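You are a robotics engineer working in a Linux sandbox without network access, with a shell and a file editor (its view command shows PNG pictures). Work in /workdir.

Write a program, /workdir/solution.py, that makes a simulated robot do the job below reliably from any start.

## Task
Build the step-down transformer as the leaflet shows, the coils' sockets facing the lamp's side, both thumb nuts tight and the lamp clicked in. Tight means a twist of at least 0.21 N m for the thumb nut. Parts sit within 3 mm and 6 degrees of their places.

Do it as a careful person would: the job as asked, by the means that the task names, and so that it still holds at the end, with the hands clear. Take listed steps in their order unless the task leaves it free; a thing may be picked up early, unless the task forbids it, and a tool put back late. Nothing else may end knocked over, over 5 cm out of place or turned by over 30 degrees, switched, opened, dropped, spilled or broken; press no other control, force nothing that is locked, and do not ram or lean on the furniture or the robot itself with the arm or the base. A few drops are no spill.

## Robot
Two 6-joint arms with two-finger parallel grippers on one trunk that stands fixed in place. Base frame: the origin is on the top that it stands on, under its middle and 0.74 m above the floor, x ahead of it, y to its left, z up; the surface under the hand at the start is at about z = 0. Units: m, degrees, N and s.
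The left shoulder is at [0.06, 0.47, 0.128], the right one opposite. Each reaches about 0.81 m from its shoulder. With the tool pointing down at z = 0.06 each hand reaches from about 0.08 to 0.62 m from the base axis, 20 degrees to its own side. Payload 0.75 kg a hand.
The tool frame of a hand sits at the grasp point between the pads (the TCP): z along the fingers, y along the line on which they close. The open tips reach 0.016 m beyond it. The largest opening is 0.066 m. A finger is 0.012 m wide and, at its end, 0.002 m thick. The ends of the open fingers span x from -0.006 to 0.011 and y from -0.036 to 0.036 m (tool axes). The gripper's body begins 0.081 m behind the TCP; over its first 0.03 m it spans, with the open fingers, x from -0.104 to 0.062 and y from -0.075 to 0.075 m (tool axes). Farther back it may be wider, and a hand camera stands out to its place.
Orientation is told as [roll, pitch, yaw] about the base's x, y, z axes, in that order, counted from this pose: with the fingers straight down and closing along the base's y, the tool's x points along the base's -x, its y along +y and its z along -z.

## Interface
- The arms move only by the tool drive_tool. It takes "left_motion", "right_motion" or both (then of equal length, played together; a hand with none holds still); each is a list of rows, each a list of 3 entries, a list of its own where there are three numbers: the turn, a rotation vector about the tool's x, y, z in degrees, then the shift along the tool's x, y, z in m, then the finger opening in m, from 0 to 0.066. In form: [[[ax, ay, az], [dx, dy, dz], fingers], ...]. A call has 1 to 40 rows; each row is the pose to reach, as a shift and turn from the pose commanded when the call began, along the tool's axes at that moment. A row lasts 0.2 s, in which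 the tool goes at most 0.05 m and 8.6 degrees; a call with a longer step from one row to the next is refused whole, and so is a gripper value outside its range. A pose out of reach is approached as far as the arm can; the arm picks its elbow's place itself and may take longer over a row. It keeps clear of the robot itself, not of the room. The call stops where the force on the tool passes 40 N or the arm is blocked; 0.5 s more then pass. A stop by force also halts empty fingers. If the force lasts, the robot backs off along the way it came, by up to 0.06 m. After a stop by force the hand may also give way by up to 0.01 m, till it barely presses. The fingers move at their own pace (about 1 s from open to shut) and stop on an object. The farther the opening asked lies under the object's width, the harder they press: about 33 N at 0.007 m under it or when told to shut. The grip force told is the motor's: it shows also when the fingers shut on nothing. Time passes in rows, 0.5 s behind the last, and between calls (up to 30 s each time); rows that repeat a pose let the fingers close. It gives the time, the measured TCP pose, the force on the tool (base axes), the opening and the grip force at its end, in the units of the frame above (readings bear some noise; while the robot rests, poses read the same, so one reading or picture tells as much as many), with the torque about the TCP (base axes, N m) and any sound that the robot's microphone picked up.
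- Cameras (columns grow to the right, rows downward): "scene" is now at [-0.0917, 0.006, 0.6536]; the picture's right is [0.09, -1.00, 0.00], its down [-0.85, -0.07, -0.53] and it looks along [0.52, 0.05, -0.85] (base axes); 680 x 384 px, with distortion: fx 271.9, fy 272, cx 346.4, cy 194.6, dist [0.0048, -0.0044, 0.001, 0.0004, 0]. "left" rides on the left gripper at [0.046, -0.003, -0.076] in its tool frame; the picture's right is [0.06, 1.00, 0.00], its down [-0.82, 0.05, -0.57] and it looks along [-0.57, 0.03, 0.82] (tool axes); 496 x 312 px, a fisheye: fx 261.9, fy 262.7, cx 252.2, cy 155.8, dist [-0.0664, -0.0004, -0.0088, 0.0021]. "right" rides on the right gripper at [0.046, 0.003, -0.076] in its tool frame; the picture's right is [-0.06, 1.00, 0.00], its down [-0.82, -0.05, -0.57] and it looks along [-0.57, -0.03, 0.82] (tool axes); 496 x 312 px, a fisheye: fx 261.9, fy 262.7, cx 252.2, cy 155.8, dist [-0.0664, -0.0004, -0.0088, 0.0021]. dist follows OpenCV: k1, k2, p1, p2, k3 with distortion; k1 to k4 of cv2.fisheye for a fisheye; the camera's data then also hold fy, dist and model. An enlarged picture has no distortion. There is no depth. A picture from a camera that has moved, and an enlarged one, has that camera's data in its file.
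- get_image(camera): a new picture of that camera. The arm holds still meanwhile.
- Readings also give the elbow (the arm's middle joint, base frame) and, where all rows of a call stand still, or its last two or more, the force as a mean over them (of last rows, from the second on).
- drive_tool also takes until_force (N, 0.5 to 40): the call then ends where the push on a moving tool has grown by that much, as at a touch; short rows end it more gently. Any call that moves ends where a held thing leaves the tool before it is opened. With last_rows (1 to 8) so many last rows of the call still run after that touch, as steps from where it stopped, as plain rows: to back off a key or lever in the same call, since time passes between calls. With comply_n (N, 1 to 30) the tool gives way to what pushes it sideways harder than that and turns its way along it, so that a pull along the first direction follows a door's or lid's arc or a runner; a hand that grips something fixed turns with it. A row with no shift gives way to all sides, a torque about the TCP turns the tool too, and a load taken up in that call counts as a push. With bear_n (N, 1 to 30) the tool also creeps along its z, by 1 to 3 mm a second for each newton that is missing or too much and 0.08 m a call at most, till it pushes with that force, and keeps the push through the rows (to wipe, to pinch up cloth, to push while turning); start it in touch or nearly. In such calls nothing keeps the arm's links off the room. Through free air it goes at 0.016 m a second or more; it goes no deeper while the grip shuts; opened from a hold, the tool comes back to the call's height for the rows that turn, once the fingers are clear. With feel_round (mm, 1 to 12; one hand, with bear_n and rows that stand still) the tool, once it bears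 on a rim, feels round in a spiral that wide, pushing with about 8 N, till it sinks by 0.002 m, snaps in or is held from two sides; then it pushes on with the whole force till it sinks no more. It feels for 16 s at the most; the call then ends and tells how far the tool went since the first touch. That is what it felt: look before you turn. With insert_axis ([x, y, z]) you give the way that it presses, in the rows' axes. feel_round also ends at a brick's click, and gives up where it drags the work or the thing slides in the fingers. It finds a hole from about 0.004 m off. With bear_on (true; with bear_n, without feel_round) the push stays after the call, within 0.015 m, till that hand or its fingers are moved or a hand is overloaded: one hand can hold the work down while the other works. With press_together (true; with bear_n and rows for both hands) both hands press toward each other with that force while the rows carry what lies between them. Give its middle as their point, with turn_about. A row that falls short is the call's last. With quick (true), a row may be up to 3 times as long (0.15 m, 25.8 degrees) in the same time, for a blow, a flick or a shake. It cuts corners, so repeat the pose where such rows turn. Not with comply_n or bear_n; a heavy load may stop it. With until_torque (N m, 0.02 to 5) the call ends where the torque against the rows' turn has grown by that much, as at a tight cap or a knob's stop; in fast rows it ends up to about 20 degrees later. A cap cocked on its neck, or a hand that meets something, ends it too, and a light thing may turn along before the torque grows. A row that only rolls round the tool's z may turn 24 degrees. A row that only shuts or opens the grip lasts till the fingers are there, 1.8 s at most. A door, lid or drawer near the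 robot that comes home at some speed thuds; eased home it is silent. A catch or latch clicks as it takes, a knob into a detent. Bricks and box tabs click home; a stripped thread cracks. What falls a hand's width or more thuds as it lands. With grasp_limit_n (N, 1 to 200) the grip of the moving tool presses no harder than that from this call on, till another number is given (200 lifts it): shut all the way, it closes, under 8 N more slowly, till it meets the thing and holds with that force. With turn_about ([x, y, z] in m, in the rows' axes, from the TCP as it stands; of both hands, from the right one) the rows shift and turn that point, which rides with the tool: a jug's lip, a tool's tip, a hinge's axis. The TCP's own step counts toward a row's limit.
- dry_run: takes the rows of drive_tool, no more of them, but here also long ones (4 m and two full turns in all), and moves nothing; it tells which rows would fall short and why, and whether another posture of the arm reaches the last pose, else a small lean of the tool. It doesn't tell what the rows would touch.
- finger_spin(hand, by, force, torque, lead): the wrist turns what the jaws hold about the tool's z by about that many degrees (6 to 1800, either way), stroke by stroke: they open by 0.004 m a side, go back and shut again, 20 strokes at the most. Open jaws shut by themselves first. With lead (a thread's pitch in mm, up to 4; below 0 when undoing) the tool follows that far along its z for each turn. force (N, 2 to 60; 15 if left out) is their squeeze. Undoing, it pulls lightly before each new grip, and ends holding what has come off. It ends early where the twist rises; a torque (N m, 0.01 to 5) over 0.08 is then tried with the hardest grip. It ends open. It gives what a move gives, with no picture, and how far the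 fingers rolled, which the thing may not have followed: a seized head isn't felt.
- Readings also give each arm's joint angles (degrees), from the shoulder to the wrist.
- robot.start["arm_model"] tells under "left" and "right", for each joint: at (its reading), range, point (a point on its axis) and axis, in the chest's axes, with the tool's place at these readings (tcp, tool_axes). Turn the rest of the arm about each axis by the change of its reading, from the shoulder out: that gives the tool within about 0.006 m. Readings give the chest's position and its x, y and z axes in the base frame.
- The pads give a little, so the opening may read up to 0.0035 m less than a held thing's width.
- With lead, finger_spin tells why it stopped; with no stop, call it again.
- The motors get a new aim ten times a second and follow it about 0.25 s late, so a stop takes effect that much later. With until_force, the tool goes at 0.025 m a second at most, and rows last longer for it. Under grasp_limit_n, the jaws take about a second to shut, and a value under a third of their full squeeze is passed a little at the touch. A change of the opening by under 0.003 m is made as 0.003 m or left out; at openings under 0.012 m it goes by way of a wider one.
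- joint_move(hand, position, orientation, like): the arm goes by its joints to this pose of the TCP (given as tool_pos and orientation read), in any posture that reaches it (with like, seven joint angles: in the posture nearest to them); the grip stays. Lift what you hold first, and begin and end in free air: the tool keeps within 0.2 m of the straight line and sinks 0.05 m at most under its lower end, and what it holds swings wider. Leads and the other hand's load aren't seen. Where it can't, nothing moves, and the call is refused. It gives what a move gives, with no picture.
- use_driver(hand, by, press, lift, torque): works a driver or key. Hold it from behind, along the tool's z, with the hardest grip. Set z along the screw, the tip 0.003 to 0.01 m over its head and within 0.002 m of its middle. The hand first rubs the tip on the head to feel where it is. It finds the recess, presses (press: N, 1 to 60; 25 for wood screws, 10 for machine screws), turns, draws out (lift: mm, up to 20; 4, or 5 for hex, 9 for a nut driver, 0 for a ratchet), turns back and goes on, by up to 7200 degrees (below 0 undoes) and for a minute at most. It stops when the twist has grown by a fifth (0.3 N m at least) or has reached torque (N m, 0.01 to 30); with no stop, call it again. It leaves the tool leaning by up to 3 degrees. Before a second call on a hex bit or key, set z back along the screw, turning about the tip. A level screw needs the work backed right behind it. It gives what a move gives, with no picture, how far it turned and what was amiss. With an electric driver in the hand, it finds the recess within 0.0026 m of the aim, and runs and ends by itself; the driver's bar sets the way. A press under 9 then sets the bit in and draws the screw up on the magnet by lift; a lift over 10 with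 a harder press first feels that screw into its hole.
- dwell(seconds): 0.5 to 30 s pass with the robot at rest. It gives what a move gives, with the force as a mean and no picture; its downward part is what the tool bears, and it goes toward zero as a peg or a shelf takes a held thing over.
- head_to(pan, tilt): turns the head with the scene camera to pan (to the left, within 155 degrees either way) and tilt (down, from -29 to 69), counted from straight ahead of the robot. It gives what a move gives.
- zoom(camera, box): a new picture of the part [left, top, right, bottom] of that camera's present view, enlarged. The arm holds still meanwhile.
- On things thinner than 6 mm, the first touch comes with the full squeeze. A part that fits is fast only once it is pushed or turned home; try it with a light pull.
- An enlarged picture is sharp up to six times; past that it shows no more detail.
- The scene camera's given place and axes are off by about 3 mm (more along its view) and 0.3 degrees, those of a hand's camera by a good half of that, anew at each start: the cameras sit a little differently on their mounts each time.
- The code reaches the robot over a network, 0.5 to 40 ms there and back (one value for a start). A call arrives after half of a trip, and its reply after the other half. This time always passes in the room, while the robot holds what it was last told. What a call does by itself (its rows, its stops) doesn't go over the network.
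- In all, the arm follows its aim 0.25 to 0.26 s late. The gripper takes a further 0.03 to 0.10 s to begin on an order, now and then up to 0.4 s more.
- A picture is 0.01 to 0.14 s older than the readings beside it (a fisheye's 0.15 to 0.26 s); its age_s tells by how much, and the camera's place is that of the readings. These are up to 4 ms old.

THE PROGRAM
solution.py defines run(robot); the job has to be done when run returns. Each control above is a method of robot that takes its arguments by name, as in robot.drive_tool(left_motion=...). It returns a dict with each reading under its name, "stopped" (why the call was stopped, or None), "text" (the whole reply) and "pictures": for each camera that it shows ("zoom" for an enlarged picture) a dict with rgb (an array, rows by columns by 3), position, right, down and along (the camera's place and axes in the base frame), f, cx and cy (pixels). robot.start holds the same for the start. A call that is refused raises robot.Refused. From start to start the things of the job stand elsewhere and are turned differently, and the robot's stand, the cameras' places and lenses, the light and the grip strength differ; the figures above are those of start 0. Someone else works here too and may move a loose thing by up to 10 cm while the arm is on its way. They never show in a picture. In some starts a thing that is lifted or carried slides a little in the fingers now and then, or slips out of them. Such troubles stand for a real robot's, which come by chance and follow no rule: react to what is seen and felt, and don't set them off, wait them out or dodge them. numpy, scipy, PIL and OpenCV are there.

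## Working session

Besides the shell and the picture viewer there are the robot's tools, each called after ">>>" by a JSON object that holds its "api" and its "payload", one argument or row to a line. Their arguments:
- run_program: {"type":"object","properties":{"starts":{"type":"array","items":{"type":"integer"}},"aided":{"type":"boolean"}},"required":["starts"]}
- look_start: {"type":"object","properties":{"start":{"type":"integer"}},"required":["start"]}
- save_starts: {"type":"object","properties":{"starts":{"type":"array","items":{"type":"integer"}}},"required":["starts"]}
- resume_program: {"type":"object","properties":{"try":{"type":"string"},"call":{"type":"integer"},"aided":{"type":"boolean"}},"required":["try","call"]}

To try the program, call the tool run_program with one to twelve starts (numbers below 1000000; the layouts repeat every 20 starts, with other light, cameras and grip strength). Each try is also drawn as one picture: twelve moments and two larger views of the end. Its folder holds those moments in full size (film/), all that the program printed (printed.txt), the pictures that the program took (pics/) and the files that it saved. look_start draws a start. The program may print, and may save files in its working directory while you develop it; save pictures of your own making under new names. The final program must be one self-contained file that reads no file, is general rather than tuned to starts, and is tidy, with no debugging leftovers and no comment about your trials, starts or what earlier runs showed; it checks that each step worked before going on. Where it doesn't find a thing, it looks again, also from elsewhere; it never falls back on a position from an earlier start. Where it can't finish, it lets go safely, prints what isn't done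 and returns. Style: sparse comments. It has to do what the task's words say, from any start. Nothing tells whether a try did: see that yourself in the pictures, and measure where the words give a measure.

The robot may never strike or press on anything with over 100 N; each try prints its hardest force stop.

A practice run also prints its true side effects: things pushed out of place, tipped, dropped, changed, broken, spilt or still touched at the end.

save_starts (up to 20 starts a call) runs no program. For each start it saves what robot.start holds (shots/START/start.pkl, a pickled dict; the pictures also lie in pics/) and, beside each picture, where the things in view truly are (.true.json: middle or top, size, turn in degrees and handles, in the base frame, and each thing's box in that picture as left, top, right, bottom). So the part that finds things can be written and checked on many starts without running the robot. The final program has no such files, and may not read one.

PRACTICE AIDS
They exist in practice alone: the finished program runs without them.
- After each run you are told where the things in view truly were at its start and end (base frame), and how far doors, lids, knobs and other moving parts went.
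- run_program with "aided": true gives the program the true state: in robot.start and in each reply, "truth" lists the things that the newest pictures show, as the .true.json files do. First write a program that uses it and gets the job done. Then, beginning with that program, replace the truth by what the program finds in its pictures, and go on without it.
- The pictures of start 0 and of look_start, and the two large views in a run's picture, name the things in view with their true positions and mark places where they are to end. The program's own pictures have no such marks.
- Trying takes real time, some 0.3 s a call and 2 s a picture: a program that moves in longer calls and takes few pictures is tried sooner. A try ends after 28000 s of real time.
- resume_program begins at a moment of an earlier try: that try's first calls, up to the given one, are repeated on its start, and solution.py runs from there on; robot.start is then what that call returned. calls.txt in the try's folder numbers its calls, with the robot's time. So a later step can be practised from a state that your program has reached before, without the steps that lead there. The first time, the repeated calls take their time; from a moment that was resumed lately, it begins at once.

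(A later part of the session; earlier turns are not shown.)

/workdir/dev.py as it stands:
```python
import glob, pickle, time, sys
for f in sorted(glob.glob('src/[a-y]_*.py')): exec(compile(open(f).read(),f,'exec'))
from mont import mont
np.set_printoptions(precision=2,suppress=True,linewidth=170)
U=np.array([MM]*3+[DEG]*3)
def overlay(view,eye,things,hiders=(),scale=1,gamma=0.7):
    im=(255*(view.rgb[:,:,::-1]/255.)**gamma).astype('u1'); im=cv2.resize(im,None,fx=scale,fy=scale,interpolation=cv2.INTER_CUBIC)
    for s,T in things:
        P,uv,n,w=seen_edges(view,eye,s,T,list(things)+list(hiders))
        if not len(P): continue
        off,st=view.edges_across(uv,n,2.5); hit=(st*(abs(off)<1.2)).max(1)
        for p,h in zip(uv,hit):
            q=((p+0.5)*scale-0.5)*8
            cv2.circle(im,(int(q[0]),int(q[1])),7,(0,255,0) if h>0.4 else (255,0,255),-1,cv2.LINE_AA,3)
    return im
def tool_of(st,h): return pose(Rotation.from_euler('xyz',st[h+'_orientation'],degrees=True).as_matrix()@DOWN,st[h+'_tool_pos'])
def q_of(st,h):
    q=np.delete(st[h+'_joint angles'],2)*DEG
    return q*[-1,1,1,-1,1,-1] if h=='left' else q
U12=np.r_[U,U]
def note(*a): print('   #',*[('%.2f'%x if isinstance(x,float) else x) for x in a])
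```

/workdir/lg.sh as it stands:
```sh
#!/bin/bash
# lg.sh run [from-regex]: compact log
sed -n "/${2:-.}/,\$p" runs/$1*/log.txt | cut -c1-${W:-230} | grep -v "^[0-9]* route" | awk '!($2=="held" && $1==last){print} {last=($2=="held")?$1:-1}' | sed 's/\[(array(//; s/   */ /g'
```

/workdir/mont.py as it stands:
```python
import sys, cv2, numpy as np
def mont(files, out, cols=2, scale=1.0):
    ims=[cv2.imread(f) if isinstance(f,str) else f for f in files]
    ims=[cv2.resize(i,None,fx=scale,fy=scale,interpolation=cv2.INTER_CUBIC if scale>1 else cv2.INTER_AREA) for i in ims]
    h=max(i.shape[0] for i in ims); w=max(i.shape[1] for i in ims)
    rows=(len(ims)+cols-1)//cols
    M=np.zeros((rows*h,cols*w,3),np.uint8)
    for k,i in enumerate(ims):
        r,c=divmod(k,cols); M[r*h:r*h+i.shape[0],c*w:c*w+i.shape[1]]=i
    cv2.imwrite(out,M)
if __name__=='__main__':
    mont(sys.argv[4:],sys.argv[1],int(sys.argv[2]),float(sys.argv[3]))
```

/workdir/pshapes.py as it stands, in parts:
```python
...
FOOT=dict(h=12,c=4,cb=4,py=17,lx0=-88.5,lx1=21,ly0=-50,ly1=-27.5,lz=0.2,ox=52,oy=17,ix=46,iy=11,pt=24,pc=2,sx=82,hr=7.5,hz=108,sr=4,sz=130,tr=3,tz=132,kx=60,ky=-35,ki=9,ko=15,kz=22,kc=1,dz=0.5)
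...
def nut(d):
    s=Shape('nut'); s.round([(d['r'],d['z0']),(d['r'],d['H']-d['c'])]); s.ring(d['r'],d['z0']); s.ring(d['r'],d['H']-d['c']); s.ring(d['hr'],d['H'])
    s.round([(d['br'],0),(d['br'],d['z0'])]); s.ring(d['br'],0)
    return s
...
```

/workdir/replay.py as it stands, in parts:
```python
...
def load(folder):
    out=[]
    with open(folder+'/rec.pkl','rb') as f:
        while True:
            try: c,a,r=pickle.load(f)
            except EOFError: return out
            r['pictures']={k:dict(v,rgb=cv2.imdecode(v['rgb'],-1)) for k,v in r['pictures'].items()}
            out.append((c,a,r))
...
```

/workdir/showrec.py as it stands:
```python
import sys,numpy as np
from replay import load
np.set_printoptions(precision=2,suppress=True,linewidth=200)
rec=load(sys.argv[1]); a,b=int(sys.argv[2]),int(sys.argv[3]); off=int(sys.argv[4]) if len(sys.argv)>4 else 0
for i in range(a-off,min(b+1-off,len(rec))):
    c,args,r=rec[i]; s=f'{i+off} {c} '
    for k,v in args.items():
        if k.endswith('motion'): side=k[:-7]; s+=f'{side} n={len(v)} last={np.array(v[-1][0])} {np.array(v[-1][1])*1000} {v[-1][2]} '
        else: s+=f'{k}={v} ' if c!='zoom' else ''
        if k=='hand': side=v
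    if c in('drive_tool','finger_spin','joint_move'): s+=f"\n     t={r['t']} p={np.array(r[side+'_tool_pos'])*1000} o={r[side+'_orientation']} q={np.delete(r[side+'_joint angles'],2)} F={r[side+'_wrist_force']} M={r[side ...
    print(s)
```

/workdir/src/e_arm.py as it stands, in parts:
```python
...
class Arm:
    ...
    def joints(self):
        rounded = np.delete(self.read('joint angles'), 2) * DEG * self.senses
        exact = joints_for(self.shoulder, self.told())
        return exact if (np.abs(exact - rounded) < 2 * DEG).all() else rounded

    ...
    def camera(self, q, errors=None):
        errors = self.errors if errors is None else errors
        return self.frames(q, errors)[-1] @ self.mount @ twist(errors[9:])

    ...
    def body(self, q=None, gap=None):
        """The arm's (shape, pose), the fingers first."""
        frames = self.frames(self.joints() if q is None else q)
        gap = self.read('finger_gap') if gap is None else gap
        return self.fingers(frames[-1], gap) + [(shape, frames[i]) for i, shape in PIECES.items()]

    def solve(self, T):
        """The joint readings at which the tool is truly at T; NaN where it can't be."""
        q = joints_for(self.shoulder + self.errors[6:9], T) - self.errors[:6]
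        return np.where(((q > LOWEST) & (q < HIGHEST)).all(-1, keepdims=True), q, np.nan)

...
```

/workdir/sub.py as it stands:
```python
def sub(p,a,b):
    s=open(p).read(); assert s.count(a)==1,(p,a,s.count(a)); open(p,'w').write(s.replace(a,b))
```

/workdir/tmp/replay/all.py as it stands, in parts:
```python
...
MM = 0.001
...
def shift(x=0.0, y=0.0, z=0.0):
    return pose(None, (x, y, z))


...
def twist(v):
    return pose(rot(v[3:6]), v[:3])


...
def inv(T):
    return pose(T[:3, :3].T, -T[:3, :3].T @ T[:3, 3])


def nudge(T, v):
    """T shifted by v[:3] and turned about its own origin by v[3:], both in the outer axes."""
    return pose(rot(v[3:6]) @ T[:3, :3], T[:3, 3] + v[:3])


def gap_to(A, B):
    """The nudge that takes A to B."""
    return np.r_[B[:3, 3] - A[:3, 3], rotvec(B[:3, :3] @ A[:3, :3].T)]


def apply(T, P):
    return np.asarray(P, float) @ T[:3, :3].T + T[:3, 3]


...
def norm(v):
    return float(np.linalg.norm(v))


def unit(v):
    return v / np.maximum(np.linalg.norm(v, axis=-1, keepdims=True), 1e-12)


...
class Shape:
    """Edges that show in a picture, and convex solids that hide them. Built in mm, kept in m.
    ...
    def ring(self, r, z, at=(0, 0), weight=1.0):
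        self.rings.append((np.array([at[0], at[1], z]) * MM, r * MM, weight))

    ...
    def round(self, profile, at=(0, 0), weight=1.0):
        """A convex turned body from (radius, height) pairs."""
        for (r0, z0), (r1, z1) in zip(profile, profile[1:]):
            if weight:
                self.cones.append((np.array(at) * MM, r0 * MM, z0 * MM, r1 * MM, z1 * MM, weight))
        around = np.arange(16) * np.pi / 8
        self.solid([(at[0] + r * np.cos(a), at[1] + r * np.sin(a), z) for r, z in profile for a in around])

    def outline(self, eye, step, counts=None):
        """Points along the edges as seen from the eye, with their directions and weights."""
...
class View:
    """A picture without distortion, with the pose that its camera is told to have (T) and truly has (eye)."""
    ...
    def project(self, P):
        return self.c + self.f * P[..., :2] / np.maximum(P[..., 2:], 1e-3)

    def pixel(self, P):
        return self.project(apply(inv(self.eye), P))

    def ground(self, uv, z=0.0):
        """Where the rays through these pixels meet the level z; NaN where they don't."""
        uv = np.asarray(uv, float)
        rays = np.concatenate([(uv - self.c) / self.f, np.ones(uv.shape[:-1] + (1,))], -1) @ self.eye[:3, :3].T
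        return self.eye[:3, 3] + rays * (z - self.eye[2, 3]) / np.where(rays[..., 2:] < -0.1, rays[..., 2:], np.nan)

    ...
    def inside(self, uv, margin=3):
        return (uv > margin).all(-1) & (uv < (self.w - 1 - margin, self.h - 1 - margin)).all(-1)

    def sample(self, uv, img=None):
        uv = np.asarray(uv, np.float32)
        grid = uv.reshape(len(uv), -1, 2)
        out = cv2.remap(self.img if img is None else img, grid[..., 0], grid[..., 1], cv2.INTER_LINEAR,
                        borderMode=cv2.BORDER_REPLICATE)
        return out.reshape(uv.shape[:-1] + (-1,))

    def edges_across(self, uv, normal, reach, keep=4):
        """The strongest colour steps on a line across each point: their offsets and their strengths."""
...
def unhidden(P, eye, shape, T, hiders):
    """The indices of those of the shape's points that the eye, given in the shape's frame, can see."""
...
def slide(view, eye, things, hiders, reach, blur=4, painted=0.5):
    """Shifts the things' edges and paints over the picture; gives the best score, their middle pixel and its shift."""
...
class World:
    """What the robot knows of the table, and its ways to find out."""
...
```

```bash
cd /workdir
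cat > tmp/v1.py <<'E'
from dev import *
from replay import load
rec=load('runs/015_start5'); ims=[]
for i in (3,8):
    im=rec[i][2]['pictures']['zoom']['rgb']; print(rec[i][2]['pictures']['zoom']['f'])
    ims.append(cv2.resize((255*(im[100:440,80:420,::-1]/255.)**0.55).astype('u1'),None,fx=2.6,fy=2.6,interpolation=cv2.INTER_CUBIC))
cv2.imwrite('tmp/m.png',np.hstack(ims))
E
PYTHONPATH=. python3 tmp/v1.py; cat pshapes.py | head -60
```

```text
# parametric shapes for measuring
exec(open('src/a_geom.py').read()); exec(open('src/c_fit.py').read())
def foot(d):
    s=Shape('foot'); h=d['h']; c=d['c']; py=d['py']
    s.rect(110-c,60-c,h,weight=0.4)
    for z in (h-c,d['cb']):
        for i in(-1,1):
            s.line((i*110,-60+c,z),(i*110,60-c,z)); s.line((-110+c,i*60,z),(110-c,i*60,z))
    s.solid([(i*a,j*b,z) for i in(-1,1) for j in(-1,1) for a,b,z in((110-c,60-c,h),(110,60-c,h-c),(110-c,60,h-c),(110,60-c,c),(110-c,60,c),(110-c,60-c,0))])
    s.loop([(d['lx0'],d['ly0'],h+d['lz']),(d['lx1'],d['ly0'],h+d['lz']),(d['lx1'],d['ly1'],h+d['lz']),(d['lx0'],d['ly1'],h+d['lz'])])
    ox,oy,ix,iy,pt,pc=d['ox'],d['oy'],d['ix'],d['iy'],d['pt'],d['pc']
    s.rect(ox,oy,pt,(0,py)); s.rect(ox,oy,h,(0,py)); s.rect(ix,iy,pt-pc,(0,py)); s.rect(ix+pc,iy+pc,pt,(0,py),0.4); s.rect(ix,iy,h,(0,py),0.5)
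    for i in(-1,1):
        s.solid([(i*x,py+y,z) for y in(-oy,oy) for x,z in((ox,h),(ox,pt),(ix+pc,pt),(ix,pt-pc),(ix,h))])
        s.solid([(x,py+i*y,z) for x in(-ix,ix) for y,z in((oy,h),(oy,pt),(iy+pc,pt),(iy,pt-pc),(iy,h))])
        at=(i*d['sx'],py); hexa=[(at[0]+d['hr']*np.cos(a),py+d['hr']*np.sin(a)) for a in np.arange(6)*np.pi/3]
        for x,y in hexa: s.line((x,y,h),(x,y,d['hz']-1))
        s.loop([(x,y,d['hz']-1) for x,y in hexa])
        s.solid([(x,y,z) for x,y in hexa for z in(h,d['hz']-1)])
        s.round([(d['sr'],d['hz']),(d['sr'],d['sz']),(d['tr'],d['tz'])],at); s.ring(d['tr'],d['tz'],at)
    at=(d['kx'],d['ky'])
    s.ring(d['ki'],d['kz'],at); s.ring(d['ko'],d['kz']-d['kc'],at); s.ring(d['ko'],h,at); s.ring(3.5,h+d['dz'],at,0.5)
    for a in np.arange(12)*np.pi/6:
        s.solid([(at[0]+r*np.cos(b),at[1]+r*np.sin(b),z) for b in(a,a+np.pi/6) for r,z in((d['ki']*1.03,h),(d['ki']*1.03,d['kz']),(d['ko'],h),(d['ko'],d['kz']-d['kc']))])
    return s
FOOT=dict(h=12,c=4,cb=4,py=17,lx0=-88.5,lx1=21,ly0=-50,ly1=-27.5,lz=0.2,ox=52,oy=17,ix=46,iy=11,pt=24,pc=2,sx=82,hr=7.5,hz=108,sr=4,sz=130,tr=3,tz=132,kx=60,ky=-35,ki=9,ko=15,kz=22,kc=1,dz=0.5)
def coil(d):
    s=Shape('coil'); t=d['t']; H=d['H']; a=d['a']; hi=d['hi']; hc=d['hc']; w=d['w']
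    for z0,z1 in((0,t),(H-t,H)):
        s.rect(a,a,z0); s.rect(a,a,z1); s.uprights(a,a,z0,z1)
    s.rect(hi,hi,H-hc); s.rect(hi+hc,hi+hc,H,weight=0.4)
    s.block((-a,a),(-a,a),(0,t))
    for i in(-1,1):
        s.solid([(i*x,y,z) for y in(-a,a) for x,z in((a,H-t),(a,H),(hi+hc,H),(hi,H-hc),(hi,H-t))])
        s.solid([(x,i*y,z) for x in(-a,a) for y,z in((a,H-t),(a,H),(hi+hc,H),(hi,H-hc),(hi,H-t))])
    s.solid([(i*x,j*y,z) for i in(-1,1) for j in(-1,1) for x,y in((w,w-3),(w-3,w)) for z in(t,H-t)])
    for i in(-1,1):
        s.line((i*w,-w+5,t),(i*w,w-5,t))
    s.line((-w+5,w,t),(w-5,w,t))
    y=-d['fy']; s.loop([(-d['lx'],y,d['lz0']),(d['lx'],y,d['lz0']),(d['lx'],y,d['lz1']),(-d['lx'],y,d['lz1'])])
    return s
COIL=dict(t=4,H=50,a=25,hi=11,hc=2,w=23.5,fy=24.6,lx=15.5,lz0=23,lz1=41)
def core(d):
    s=Shape('core'); L,w,H,b,g=d['L'],d['w'],d['H'],d['b'],d['g']
    prof=[(-L,0),(L,0),(L,H),(g,H),(g,b),(-g,b),(-g,H),(-L,H)]
    for y in(-w,w): s.loop([(x,y,z) for x,z in prof])
    for x,z in prof: s.line((x,-w,z),(x,w,z))
    s.block((-L,L),(-w,w),(0,b)); s.block((g,L),(-w,w),(0,H)); s.block((-L,-g),(-w,w),(0,H))
    return s
CORE=dict(L=45,w=10,H=76,b=20,g=25)
def bar(d):
    s=Shape('bar'); s.rect(d['L'],d['w'],0); s.rect(d['L'],d['w'],d['H']); s.uprights(d['L'],d['w'],0,d['H'])
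    s.block((-d['L'],d['L']),(-d['w'],d['w']),(0,d['H']))
    for i in(-1,1): s.ring(d['r'],d['H'],(i*d['x'],0))
    return s
BAR=dict(L=100,w=12,H=10,r=5,x=82)
def nut(d):
    s=Shape('nut'); s.round([(d['r'],d['z0']),(d['r'],d['H']-d['c'])]); s.ring(d['r'],d['z0']); s.ring(d['r'],d['H']-d['c']); s.ring(d['hr'],d['H'])
    s.round([(d['br'],0),(d['br'],d['z0'])]); s.ring(d['br'],0)
    return sTraceback (most recent call last):
  File "/workdir/tmp/v1.py", line 1, in <module>
    from dev import *
  File "/workdir/dev.py", line 2, in <module>
    for f in sorted(glob.glob('src/[a-y]_*.py')): exec(compile(open(f).read(),f,'exec'))
                                                  ~~~~^^^^^^^^^^^^^^^^^^^^^^^^^^^^^^^^^^
  File "src/a_geom.py", line 5, in <module>
    import cv2
ModuleNotFoundError: No module named 'cv2'
```

View /workdir/tmp/m.png

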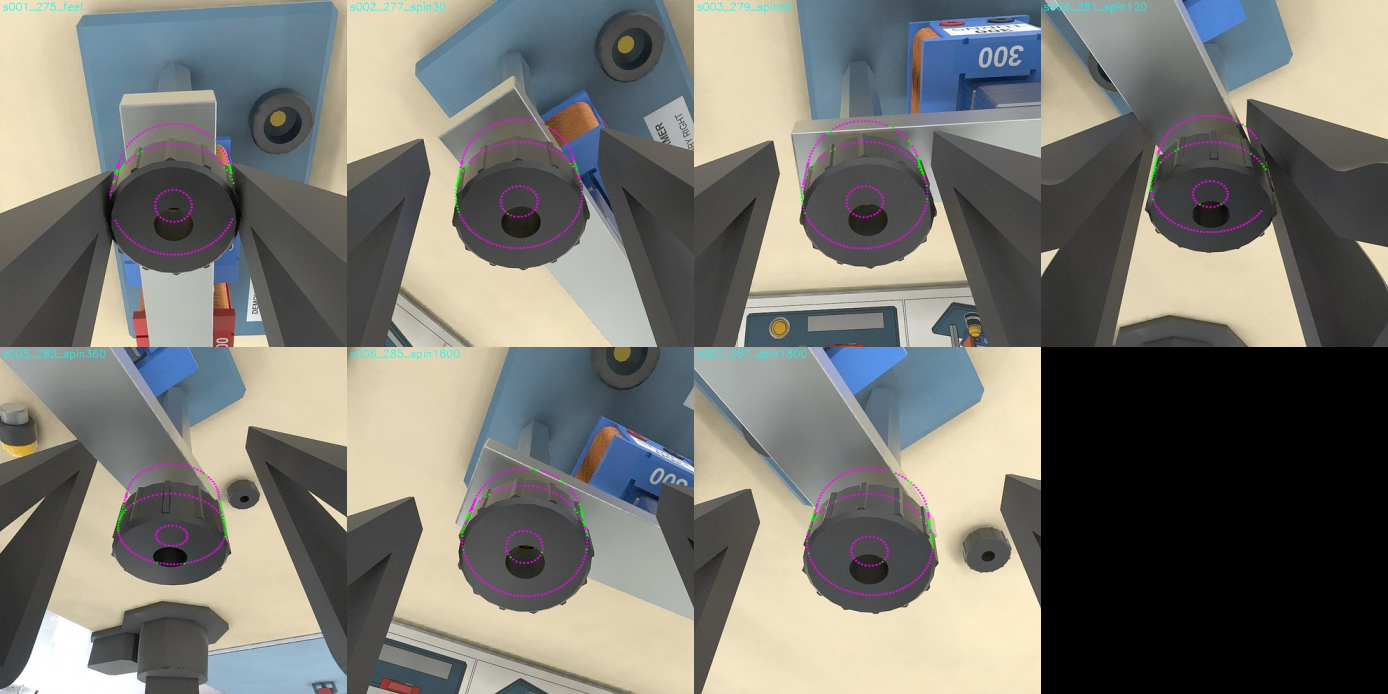

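```bash
cd /workdir && cat > py <<'E'
#!/bin/bash
OMP_NUM_THREADS=1 PYTHONPATH=/workdir:$PYTHONPATH exec python3 "$@"
E
chmod +x py; ./py tmp/v1.py; sed -n '60,200p' pshapes.py
```

```text
846.4
658.9
    return s
NUT=dict(r=14.6,z0=4,H=18,c=0.8,hr=4.2,br=9)
def lamp(d):
    s=Shape('lamp')
    s.round([(d['pr']-1,0),(d['pr'],1),(d['pr'],d['z1'])]); s.ring(d['pr']-1,0)
    s.round([(d['br']-1,d['z1']),(d['br'],d['z1']+1),(d['br'],d['z2']-1),(d['br']-1,d['z2'])]); s.ring(d['br']-1,d['z1']); s.ring(d['dr'],d['z2']);s.ring(d['pr'],d['z1'])
    s.round([(d['dr'],d['z2']),(d['dr'],d['z3']),(d['tr'],d['z4']),(0.5,d['H'])])
    return s
LAMP=dict(pr=8.7,z1=10,br=13.5,z2=27,dr=12.5,z3=34,tr=8,z4=41,H=43)
def overlay(view,eye,things,hiders=(),scale=2,gamma=0.7):
    im=(255*(view.rgb[:,:,::-1]/255.)**gamma).astype('u1'); im=cv2.resize(im,None,fx=scale,fy=scale,interpolation=cv2.INTER_CUBIC)
    for s,T in things:
        P,uv,n,w=seen_edges(view,eye,s,T,list(things)+list(hiders))
        if not len(P): continue
        off,st=view.edges_across(uv,n,2.5); hit=(st*(abs(off)<1.2)).max(1)
        for p,h in zip(uv,hit):
            q=((p+0.5)*scale-0.5)*8
            cv2.circle(im,(int(q[0]),int(q[1])),8,(0,255,0) if h>0.4 else (0,0,255),-1,cv2.LINE_AA,3)
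    return im
def coarse_cam(view,eye,things,reach=60,rolls=(-4,-2,0,2,4),zs=(0,),blur=4):
    best=(-1,None)
    for roll in rolls:
      for dz in zs:
        E=eye@turn(Z,roll*DEG)@shift(z=dz)
        pts=[seen_edges(view,E,s,T,things) for s,T in things]
        uv,n,w=(np.concatenate([p[i] for p in pts]) for i in(1,2,3))
        sc,off=slide(view,uv,n,w,reach,blur,2)
        k=np.unravel_index(sc.argmax(),sc.shape)
        if sc[k]>best[0]:
            m=uv.mean(0); a=unit(np.r_[(m-view.c)/view.f,1]); b=unit(np.r_[(m+off[k]-view.c)/view.f,1])
            best=(sc[k],E@pose(rot(np.cross(b,a))))
    return best[1],best[0]
def bundle(make,d,free,views,eyes,T,iters=(6,4,3,2.5,2.5,2.5),sig=2.0):
    d=dict(d); d0=dict(d); eyes=list(eyes)
    for reach in iters:
        s=make(d); sv=[make({**d,k:d[k]+0.01}) for k in free]; n=len(free)+6*len(views); Js=[];O=[];S=[];W=[]
        for i,(v,E) in enumerate(zip(views,eyes)):
            tc=inv(E)@T; eye=inv(tc)[:3,3]
            P,D,w,cnt=s.outline(eye,4*norm(eye)/v.f); C=apply(tc,P); uv=v.project(C); al=v.project(C+1e-4*D@tc[:3,:3].T)-uv
            ok=np.flatnonzero(v.inside(uv)&(w>0)&~s.hides(P,eye)); nr=unit(al[ok])[:,::-1]*(1,-1); uv=uv[ok]
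            J=np.zeros((len(ok),n))
            for j,q in enumerate(sv): J[:,j]=((v.project(apply(tc,q.outline(eye,0,cnt)[0][ok]))-uv)*nr).sum(1)/0.01
            for j in range(6): J[:,len(free)+6*i+j]=((v.project(apply(inv(E@twist(1e-6*np.eye(6)[j]))@T,P[ok]))-uv)*nr).sum(1)/1e-6
            o,st=v.edges_across(uv,nr,reach*max(1,v.f/1800 if v.w>600 else 1)); Js.append(J);O.append(o);S.append(st);W.append(w[ok])
        J,O,S,W=(np.concatenate(m) for m in(Js,O,S,W)); pr=np.diag(np.r_[np.full(len(free),sig),np.tile([.02]*3+[.1]*3,len(views))]**-2.); x0=np.r_[[d[k]-d0[k] for k in free],np.zeros(6*len(views))]
        dx=np.zeros(n); r=np.arange(len(J))
        for wd in np.geomspace(reach/2,0.7,8):
            tr=S/(1+((O-(J@dx)[:,None])/wd)**2)**2; pk=tr.argmax(1); w=W*tr[r,pk]/wd**2; H=J.T@(J*w[:,None])+pr
            dx=np.linalg.solve(H,J.T@(w*O[r,pk])-pr@x0)
        for j,k in enumerate(free): d[k]+=dx[j]
        eyes=[E@twist(dx[len(free)+6*i:][:6]) for i,E in enumerate(eyes)]
    sd=np.sqrt(np.diag(np.linalg.inv(H)))
    print(' '.join('%s=%.2f(%.2f)'%(k,d[k],sd[j]) for j,k in enumerate(free)))
    return d,eyes
def loadpng(f):
    import json
    p=json.load(open(f+'.json')); p['rgb']=cv2.imread(f+'.png')[:,:,::-1].copy(); return View(p)
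```

View /workdir/tmp/m.png

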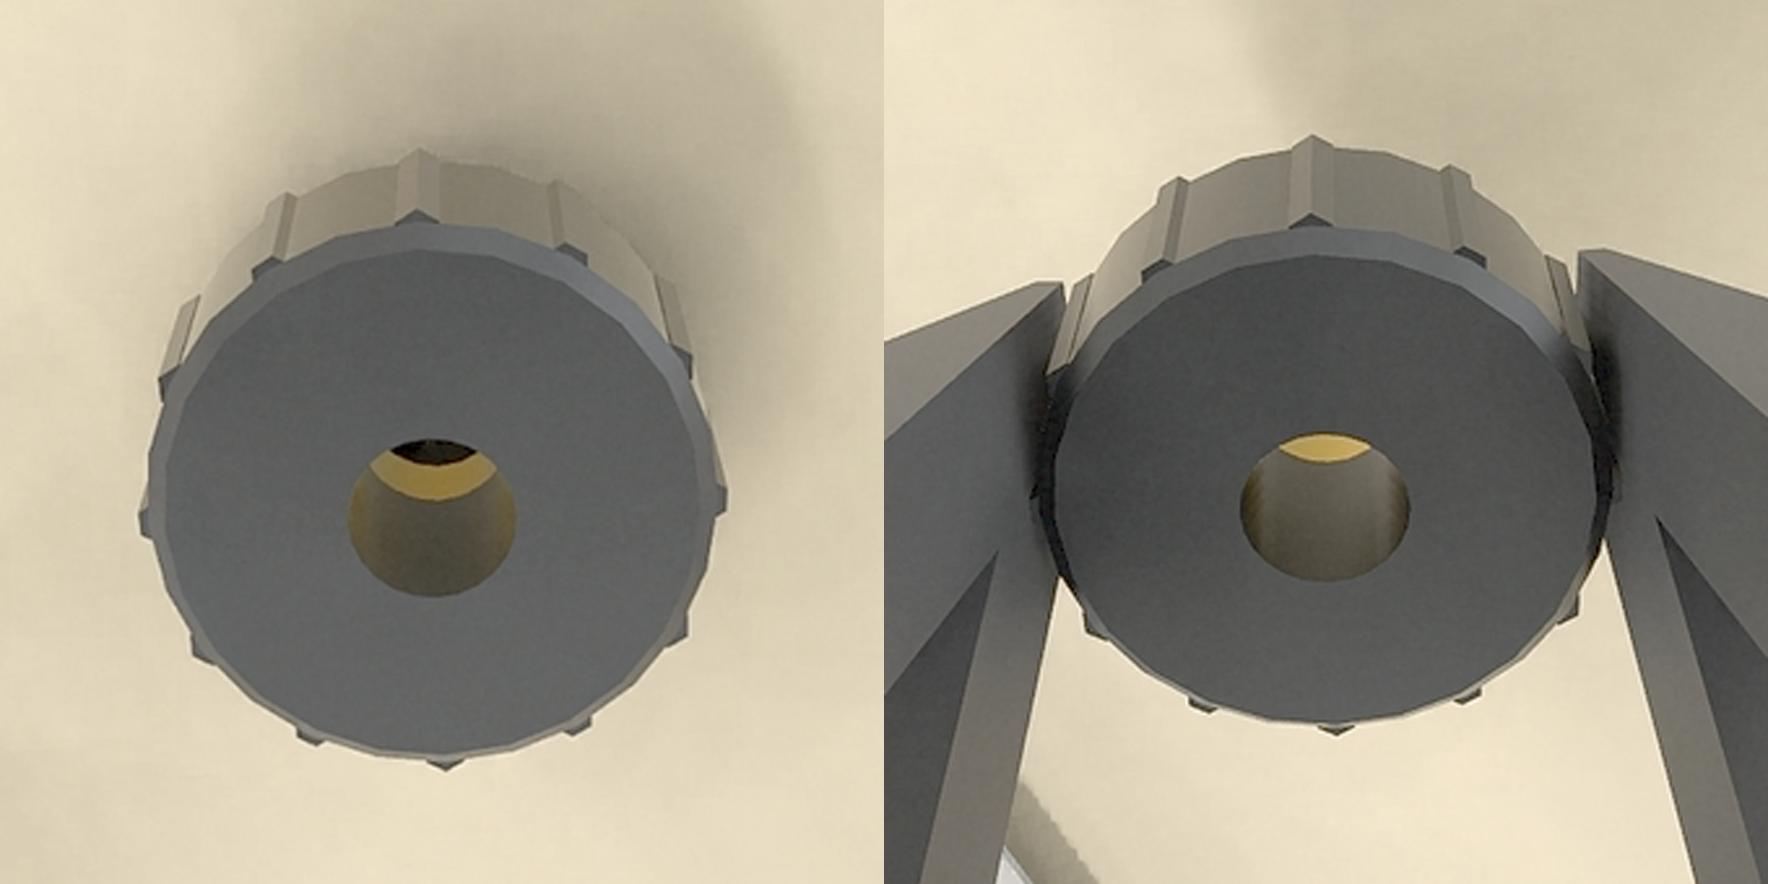

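```bash
cd /workdir && cat > recview.py <<'E'
from dev import *
from replay import load
def world_of(path):
    s=pickle.load(open(path,'rb'))
    class Shim: start=s['start']
    w=World(Shim()); w.link.now.update(s['now']); vars(w).update(s['w'])
    for n,d in s['th'].items(): vars(w.things[n]).update(d)
    for a,d in zip(w.arms,s['ar']): vars(a).update(d); a.part=w.things.get(d['part'])
    return w
def view_of(w,entry):
    c,a,r=entry; w.link.now.update(r); v=View(r['pictures']['zoom']); arm={x.side:x for x in w.arms}.get(a['camera'])
    v.eye=arm.camera(arm.joints()) if arm else v.T@twist(w.scene_error); v.table=w.tables.get(a['camera']); return v
def bundle(make,d,free,views,Ts,sig_t=0.002,sig_r=0.003,iters=(6,4,3,2.5,2.5,2.5),sig=2.0,hiders=None):
    d=dict(d); d0=dict(d); Ts=list(Ts); X0=np.zeros(6*len(views))
    for reach in iters:
        s=make(d); sv=[make({**d,k:d[k]+0.01}) for k in free]; n=len(free)+6*len(views); Js=[];O=[];S=[];W=[]
        for i,(v,T) in enumerate(zip(views,Ts)):
            E=v.eye; tc=inv(E)@T; eye=inv(tc)[:3,3]
            P,D,w,cnt=s.outline(eye,4*norm(eye)/v.f); C=apply(tc,P); uv=v.project(C); al=v.project(C+1e-4*D@tc[:3,:3].T)-uv
            ok=np.flatnonzero(v.inside(uv)&(w>0)); ok=ok[unhidden(P[ok],eye,s,T,v.hiders)]; nr=unit(al[ok])[:,::-1]*(1,-1); uv=uv[ok]
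            J=np.zeros((len(ok),n))
            for j,q in enumerate(sv): J[:,j]=((v.project(apply(tc,q.outline(eye,0,cnt)[0][ok]))-uv)*nr).sum(1)/0.01
            for j in range(6): J[:,len(free)+6*i+j]=((v.project(apply(inv(E)@nudge(T,1e-6*np.eye(6)[j]),P[ok]))-uv)*nr).sum(1)/1e-6
            o,st=v.edges_across(uv,nr,reach); Js.append(J);O.append(o);S.append(st);W.append(w[ok])
        J,O,S,W=(np.concatenate(m) for m in(Js,O,S,W)); pr=np.diag(np.r_[np.full(len(free),sig),np.tile([sig_t]*3+[sig_r]*3,len(views))]**-2.); x0=np.r_[[d[k]-d0[k] for k in free],X0]
        dx=np.zeros(n); r=np.arange(len(J))
        for wd in np.geomspace(reach/2,0.7,8):
            tr=S/(1+((O-(J@dx)[:,None])/wd)**2)**2; pk=tr.argmax(1); w=W*tr[r,pk]/(2*wd)**2; H=J.T@(J*w[:,None])+pr
            dx=np.linalg.solve(H,J.T@(w*O[r,pk])-pr@x0)
        for j,k in enumerate(free): d[k]+=dx[j]
        X0=X0+dx[len(free):]; Ts=[nudge(T,dx[len(free)+6*i:][:6]) for i,T in enumerate(Ts)]
    sd=np.sqrt(np.diag(np.linalg.inv(H)))
    print(' '.join('%s=%.2f(%.2f)'%(k,d[k],sd[j]) for j,k in enumerate(free)))
    return d,Ts
E
cat > tmp/v2.py <<'E'
from recview import *
w=world_of('runs/015_start5/state_270.pkl'); views=[];Ts=[]
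def nut(d):
    s=Shape('nut',lambda *a:None); s.round([(d['R'],d['z0']),(d['R'],18-d['c'])],weight=0.3); s.round([(d['R'],18-d['c']),(d['Rt'],18)],weight=0)
    s.ring(d['R'],d['z0']); s.ring(d['R'],18-d['c']); s.ring(d['Rt'],18); s.ring(d['h'],18); return s
D=dict(R=14.4,z0=5,c=1,Rt=13.5,h=4.3)
for run,idx in (('015',(3,8)),('016',(2,4,6,8,10,12,14))):
    rec=load(f'runs/{run}_start5')
    for i in idx:
        v=view_of(w,rec[i]); tr=min((t for t in rec[i][2]['truth'] if 'nut' in t['name']),key=lambda t:norm(v.pixel(np.array(t['centre']))-v.c))
        T=shift(*(np.array(tr['centre'])+[0.001,-0.0025,-0.009])); v.hiders=w.arms[1].body()[:2]
        sc,uv,by=slide(v,v.eye,[(nut(D),T)],v.hiders,40,2,0); T=shift(*(v.ground(uv+by,T[2,3]+0.018)-v.ground(uv,T[2,3]+0.018)))@T
        views.append(v); Ts.append(T)
d,T2=bundle(nut,D,list(D),views,Ts,0.0015)
for a,b in zip(Ts,T2): print(gap_to(a,b)/U)
ims=[overlay(v,v.eye,[(nut(d),T)],v.hiders,1.3,0.55) for v,T in zip(views,T2)]
cv2.imwrite('tmp/m.png',np.vstack([np.hstack(ims[:3]),np.hstack(ims[3:6])]))
# depth of the brass ring and the bottom opening
for v,T in list(zip(views,T2))[:3]:
    out=[]
    for z in np.arange(-1,9,0.25):
        a=np.arctan2(*(T[:2,3]-v.eye[:2,3])[::-1])+np.linspace(-.3,.3,9); P=np.c_[d['h']*np.cos(a),d['h']*np.sin(a),0*a+z]*MM
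        out.append(v.sample(v.pixel(apply(T,P)),v.rgb).mean(0)[0])
    print(np.round(out).astype(int))
E
./py tmp/v2.py
```

```text
Traceback (most recent call last):
  File "/workdir/tmp/v2.py", line 14, in <module>
    d,T2=bundle(nut,D,list(D),views,Ts,0.0015)
         ~~~~~~^^^^^^^^^^^^^^^^^^^^^^^^^^^^^^^
  File "/workdir/recview.py", line 24, in bundle
    o,st=v.edges_across(uv,nr,reach); Js.append(J);O.append(o);S.append(st);W.append(w[ok])
         ~~~~~~~~~~~~~~^^^^^^^^^^^^^
  File "src/c_fit.py", line 81, in edges_across
    colours = sum(self.sample(line + k * along[:, None]) for k in (-1.5, -0.5, 0.5, 1.5)) / 4
              ~~~^^^^^^^^^^^^^^^^^^^^^^^^^^^^^^^^^^^^^^^^^^^^^^^^^^^^^^^^^^^^^^^^^^^^^^^^
  File "src/c_fit.py", line 81, in <genexpr>
    colours = sum(self.sample(line + k * along[:, None]) for k in (-1.5, -0.5, 0.5, 1.5)) / 4
                  ~~~~~~~~~~~^^^^^^^^^^^^^^^^^^^^^^^^^^^
  File "src/c_fit.py", line 71, in sample
    grid = uv.reshape(len(uv), -1, 2)
ValueError: cannot reshape array of size 0 into shape (0,newaxis,2)
```

View /workdir/tmp/m.png

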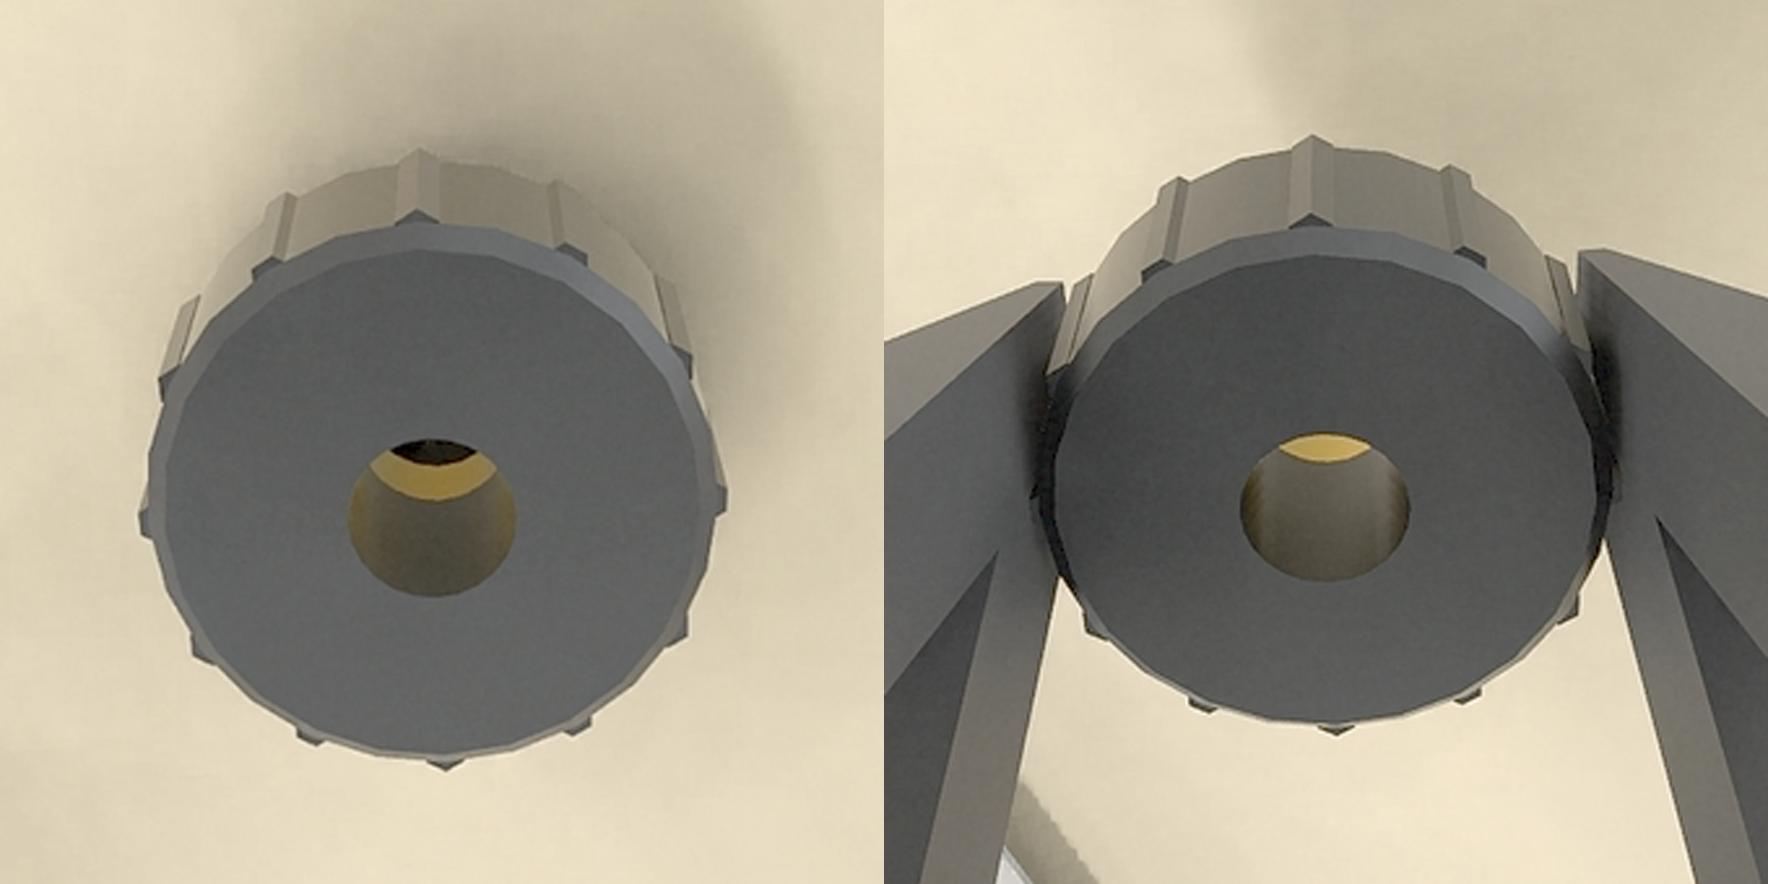

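```bash
cd /workdir && sed -i "s/key=lambda t:norm(v.pixel(np.array(t\['centre'\]))-v.c))/key=lambda t:norm(np.array(t['centre'])-v.eye[:3,3]))/" tmp/v2.py && sed -i "s/        views.append(v); Ts.append(T)/        print(run,i,sc,by,T[:3,3]); views.append(v); Ts.append(T)/" tmp/v2.py && ./py tmp/v2.py
```

```text
015 3 0.0 [0. 0.] [ 0.32 -0.2   0.  ]
015 8 0.0 [0. 0.] [ 0.32 -0.2   0.  ]
016 2 0.38640066981315613 [-5 22] [ 0.31 -0.08  0.13]
016 4 0.16629578173160553 [-5 28] [ 0.31 -0.08  0.13]
016 6 0.14159463346004486 [ 1 28] [ 0.31 -0.08  0.13]
016 8 0.14623722434043884 [-9  4] [ 0.31 -0.08  0.13]
016 10 0.1275341510772705 [-35   6] [ 0.32 -0.08  0.13]
016 12 0.16162557899951935 [-12  12] [ 0.31 -0.08  0.13]
016 14 0.18920819461345673 [-13  28] [ 0.31 -0.08  0.13]Traceback (most recent call last):
  File "/workdir/tmp/v2.py", line 14, in <module>
    d,T2=bundle(nut,D,list(D),views,Ts,0.0015)
         ~~~~~~^^^^^^^^^^^^^^^^^^^^^^^^^^^^^^^
  File "/workdir/recview.py", line 24, in bundle
    o,st=v.edges_across(uv,nr,reach); Js.append(J);O.append(o);S.append(st);W.append(w[ok])
         ~~~~~~~~~~~~~~^^^^^^^^^^^^^
  File "src/c_fit.py", line 81, in edges_across
    colours = sum(self.sample(line + k * along[:, None]) for k in (-1.5, -0.5, 0.5, 1.5)) / 4
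              ~~~^^^^^^^^^^^^^^^^^^^^^^^^^^^^^^^^^^^^^^^^^^^^^^^^^^^^^^^^^^^^^^^^^^^^^^^^
  File "src/c_fit.py", line 81, in <genexpr>
    colours = sum(self.sample(line + k * along[:, None]) for k in (-1.5, -0.5, 0.5, 1.5)) / 4
                  ~~~~~~~~~~~^^^^^^^^^^^^^^^^^^^^^^^^^^^
  File "src/c_fit.py", line 71, in sample
    grid = uv.reshape(len(uv), -1, 2)
ValueError: cannot reshape array of size 0 into shape (0,newaxis,2)
```

```bash
cd /workdir && python3 - <<'E'
from sub import sub
sub('recview.py',"def view_of(w,entry):\n    c,a,r=entry; w.link.now.update(r); v=","def view_of(w,rec,i):\n    for c,a,r in rec[:i+1]: w.link.now.update(r)\n    v=")
sub('tmp/v2.py',"view_of(w,rec[i])","view_of(w,rec,i)")
E
./py tmp/v2.py
```

```text
015 3 0.45616379380226135 [3 3] [ 0.44 -0.2   0.  ]
015 8 0.5130818486213684 [3 3] [ 0.44 -0.2   0.02]
016 2 0.6009483933448792 [3 0] [ 0.31 -0.08  0.13]
016 4 0.5110955238342285 [3 3] [ 0.31 -0.08  0.13]
016 6 0.46504154801368713 [3 0] [ 0.31 -0.08  0.13]
016 8 0.5485398173332214 [-2  1] [ 0.31 -0.08  0.13]
016 10 0.5685036778450012 [-3 -1] [ 0.31 -0.08  0.13]
016 12 0.42579081654548645 [ 3 -2] [ 0.31 -0.08  0.13]
016 14 0.5435112118721008 [-1  0] [ 0.31 -0.08  0.13]
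R=14.75(0.09) z0=5.93(0.09) c=1.05(0.03) Rt=13.76(0.08) h=4.33(0.03)
[ 0.03  0.13  0.03 -0.01 -0.02  0.  ]
[ 0.02 -0.06  0.42 -0.    0.02 -0.  ]
[ 0.05  0.32 -0.42 -0.02 -0.01 -0.  ]
[-0.1  -0.13  0.43 -0.03 -0.    0.  ]
[-0.12  0.03  0.23 -0.01 -0.02  0.  ]
[ 0.11 -0.07 -0.13 -0.02 -0.01 -0.  ]
[-0.23 -0.33 -0.31 -0.01 -0.05 -0.  ]
[-0.08  0.07  0.09 -0.01 -0.01  0.  ]
[ 0.04 -0.12 -0.17 -0.03 -0.03  0.  ]
[ 7  6 10 28 63 86 92 90 90 90 90 89 89 88 88 89 89 90 89 89 88 88 88 82 60 39 31 31 31 30 30 30 30 30 30 30 30 30 29 29]
[ 28  28  28  29  29  29  29  29  30  31  29  58  86 125 139 145 145 145 146 146 146 144 145 143  93  54  46  47  46  45  45  45  45  45  44  44  44  43  44  43]
[29 29 29 29 29 28 28 29 28 28 29 29 29 29 29 30 32 23 15 12 16 26 34 40 34 25 22 23 23 23 23 23 23 22 22 22 22 22 22 21]
```

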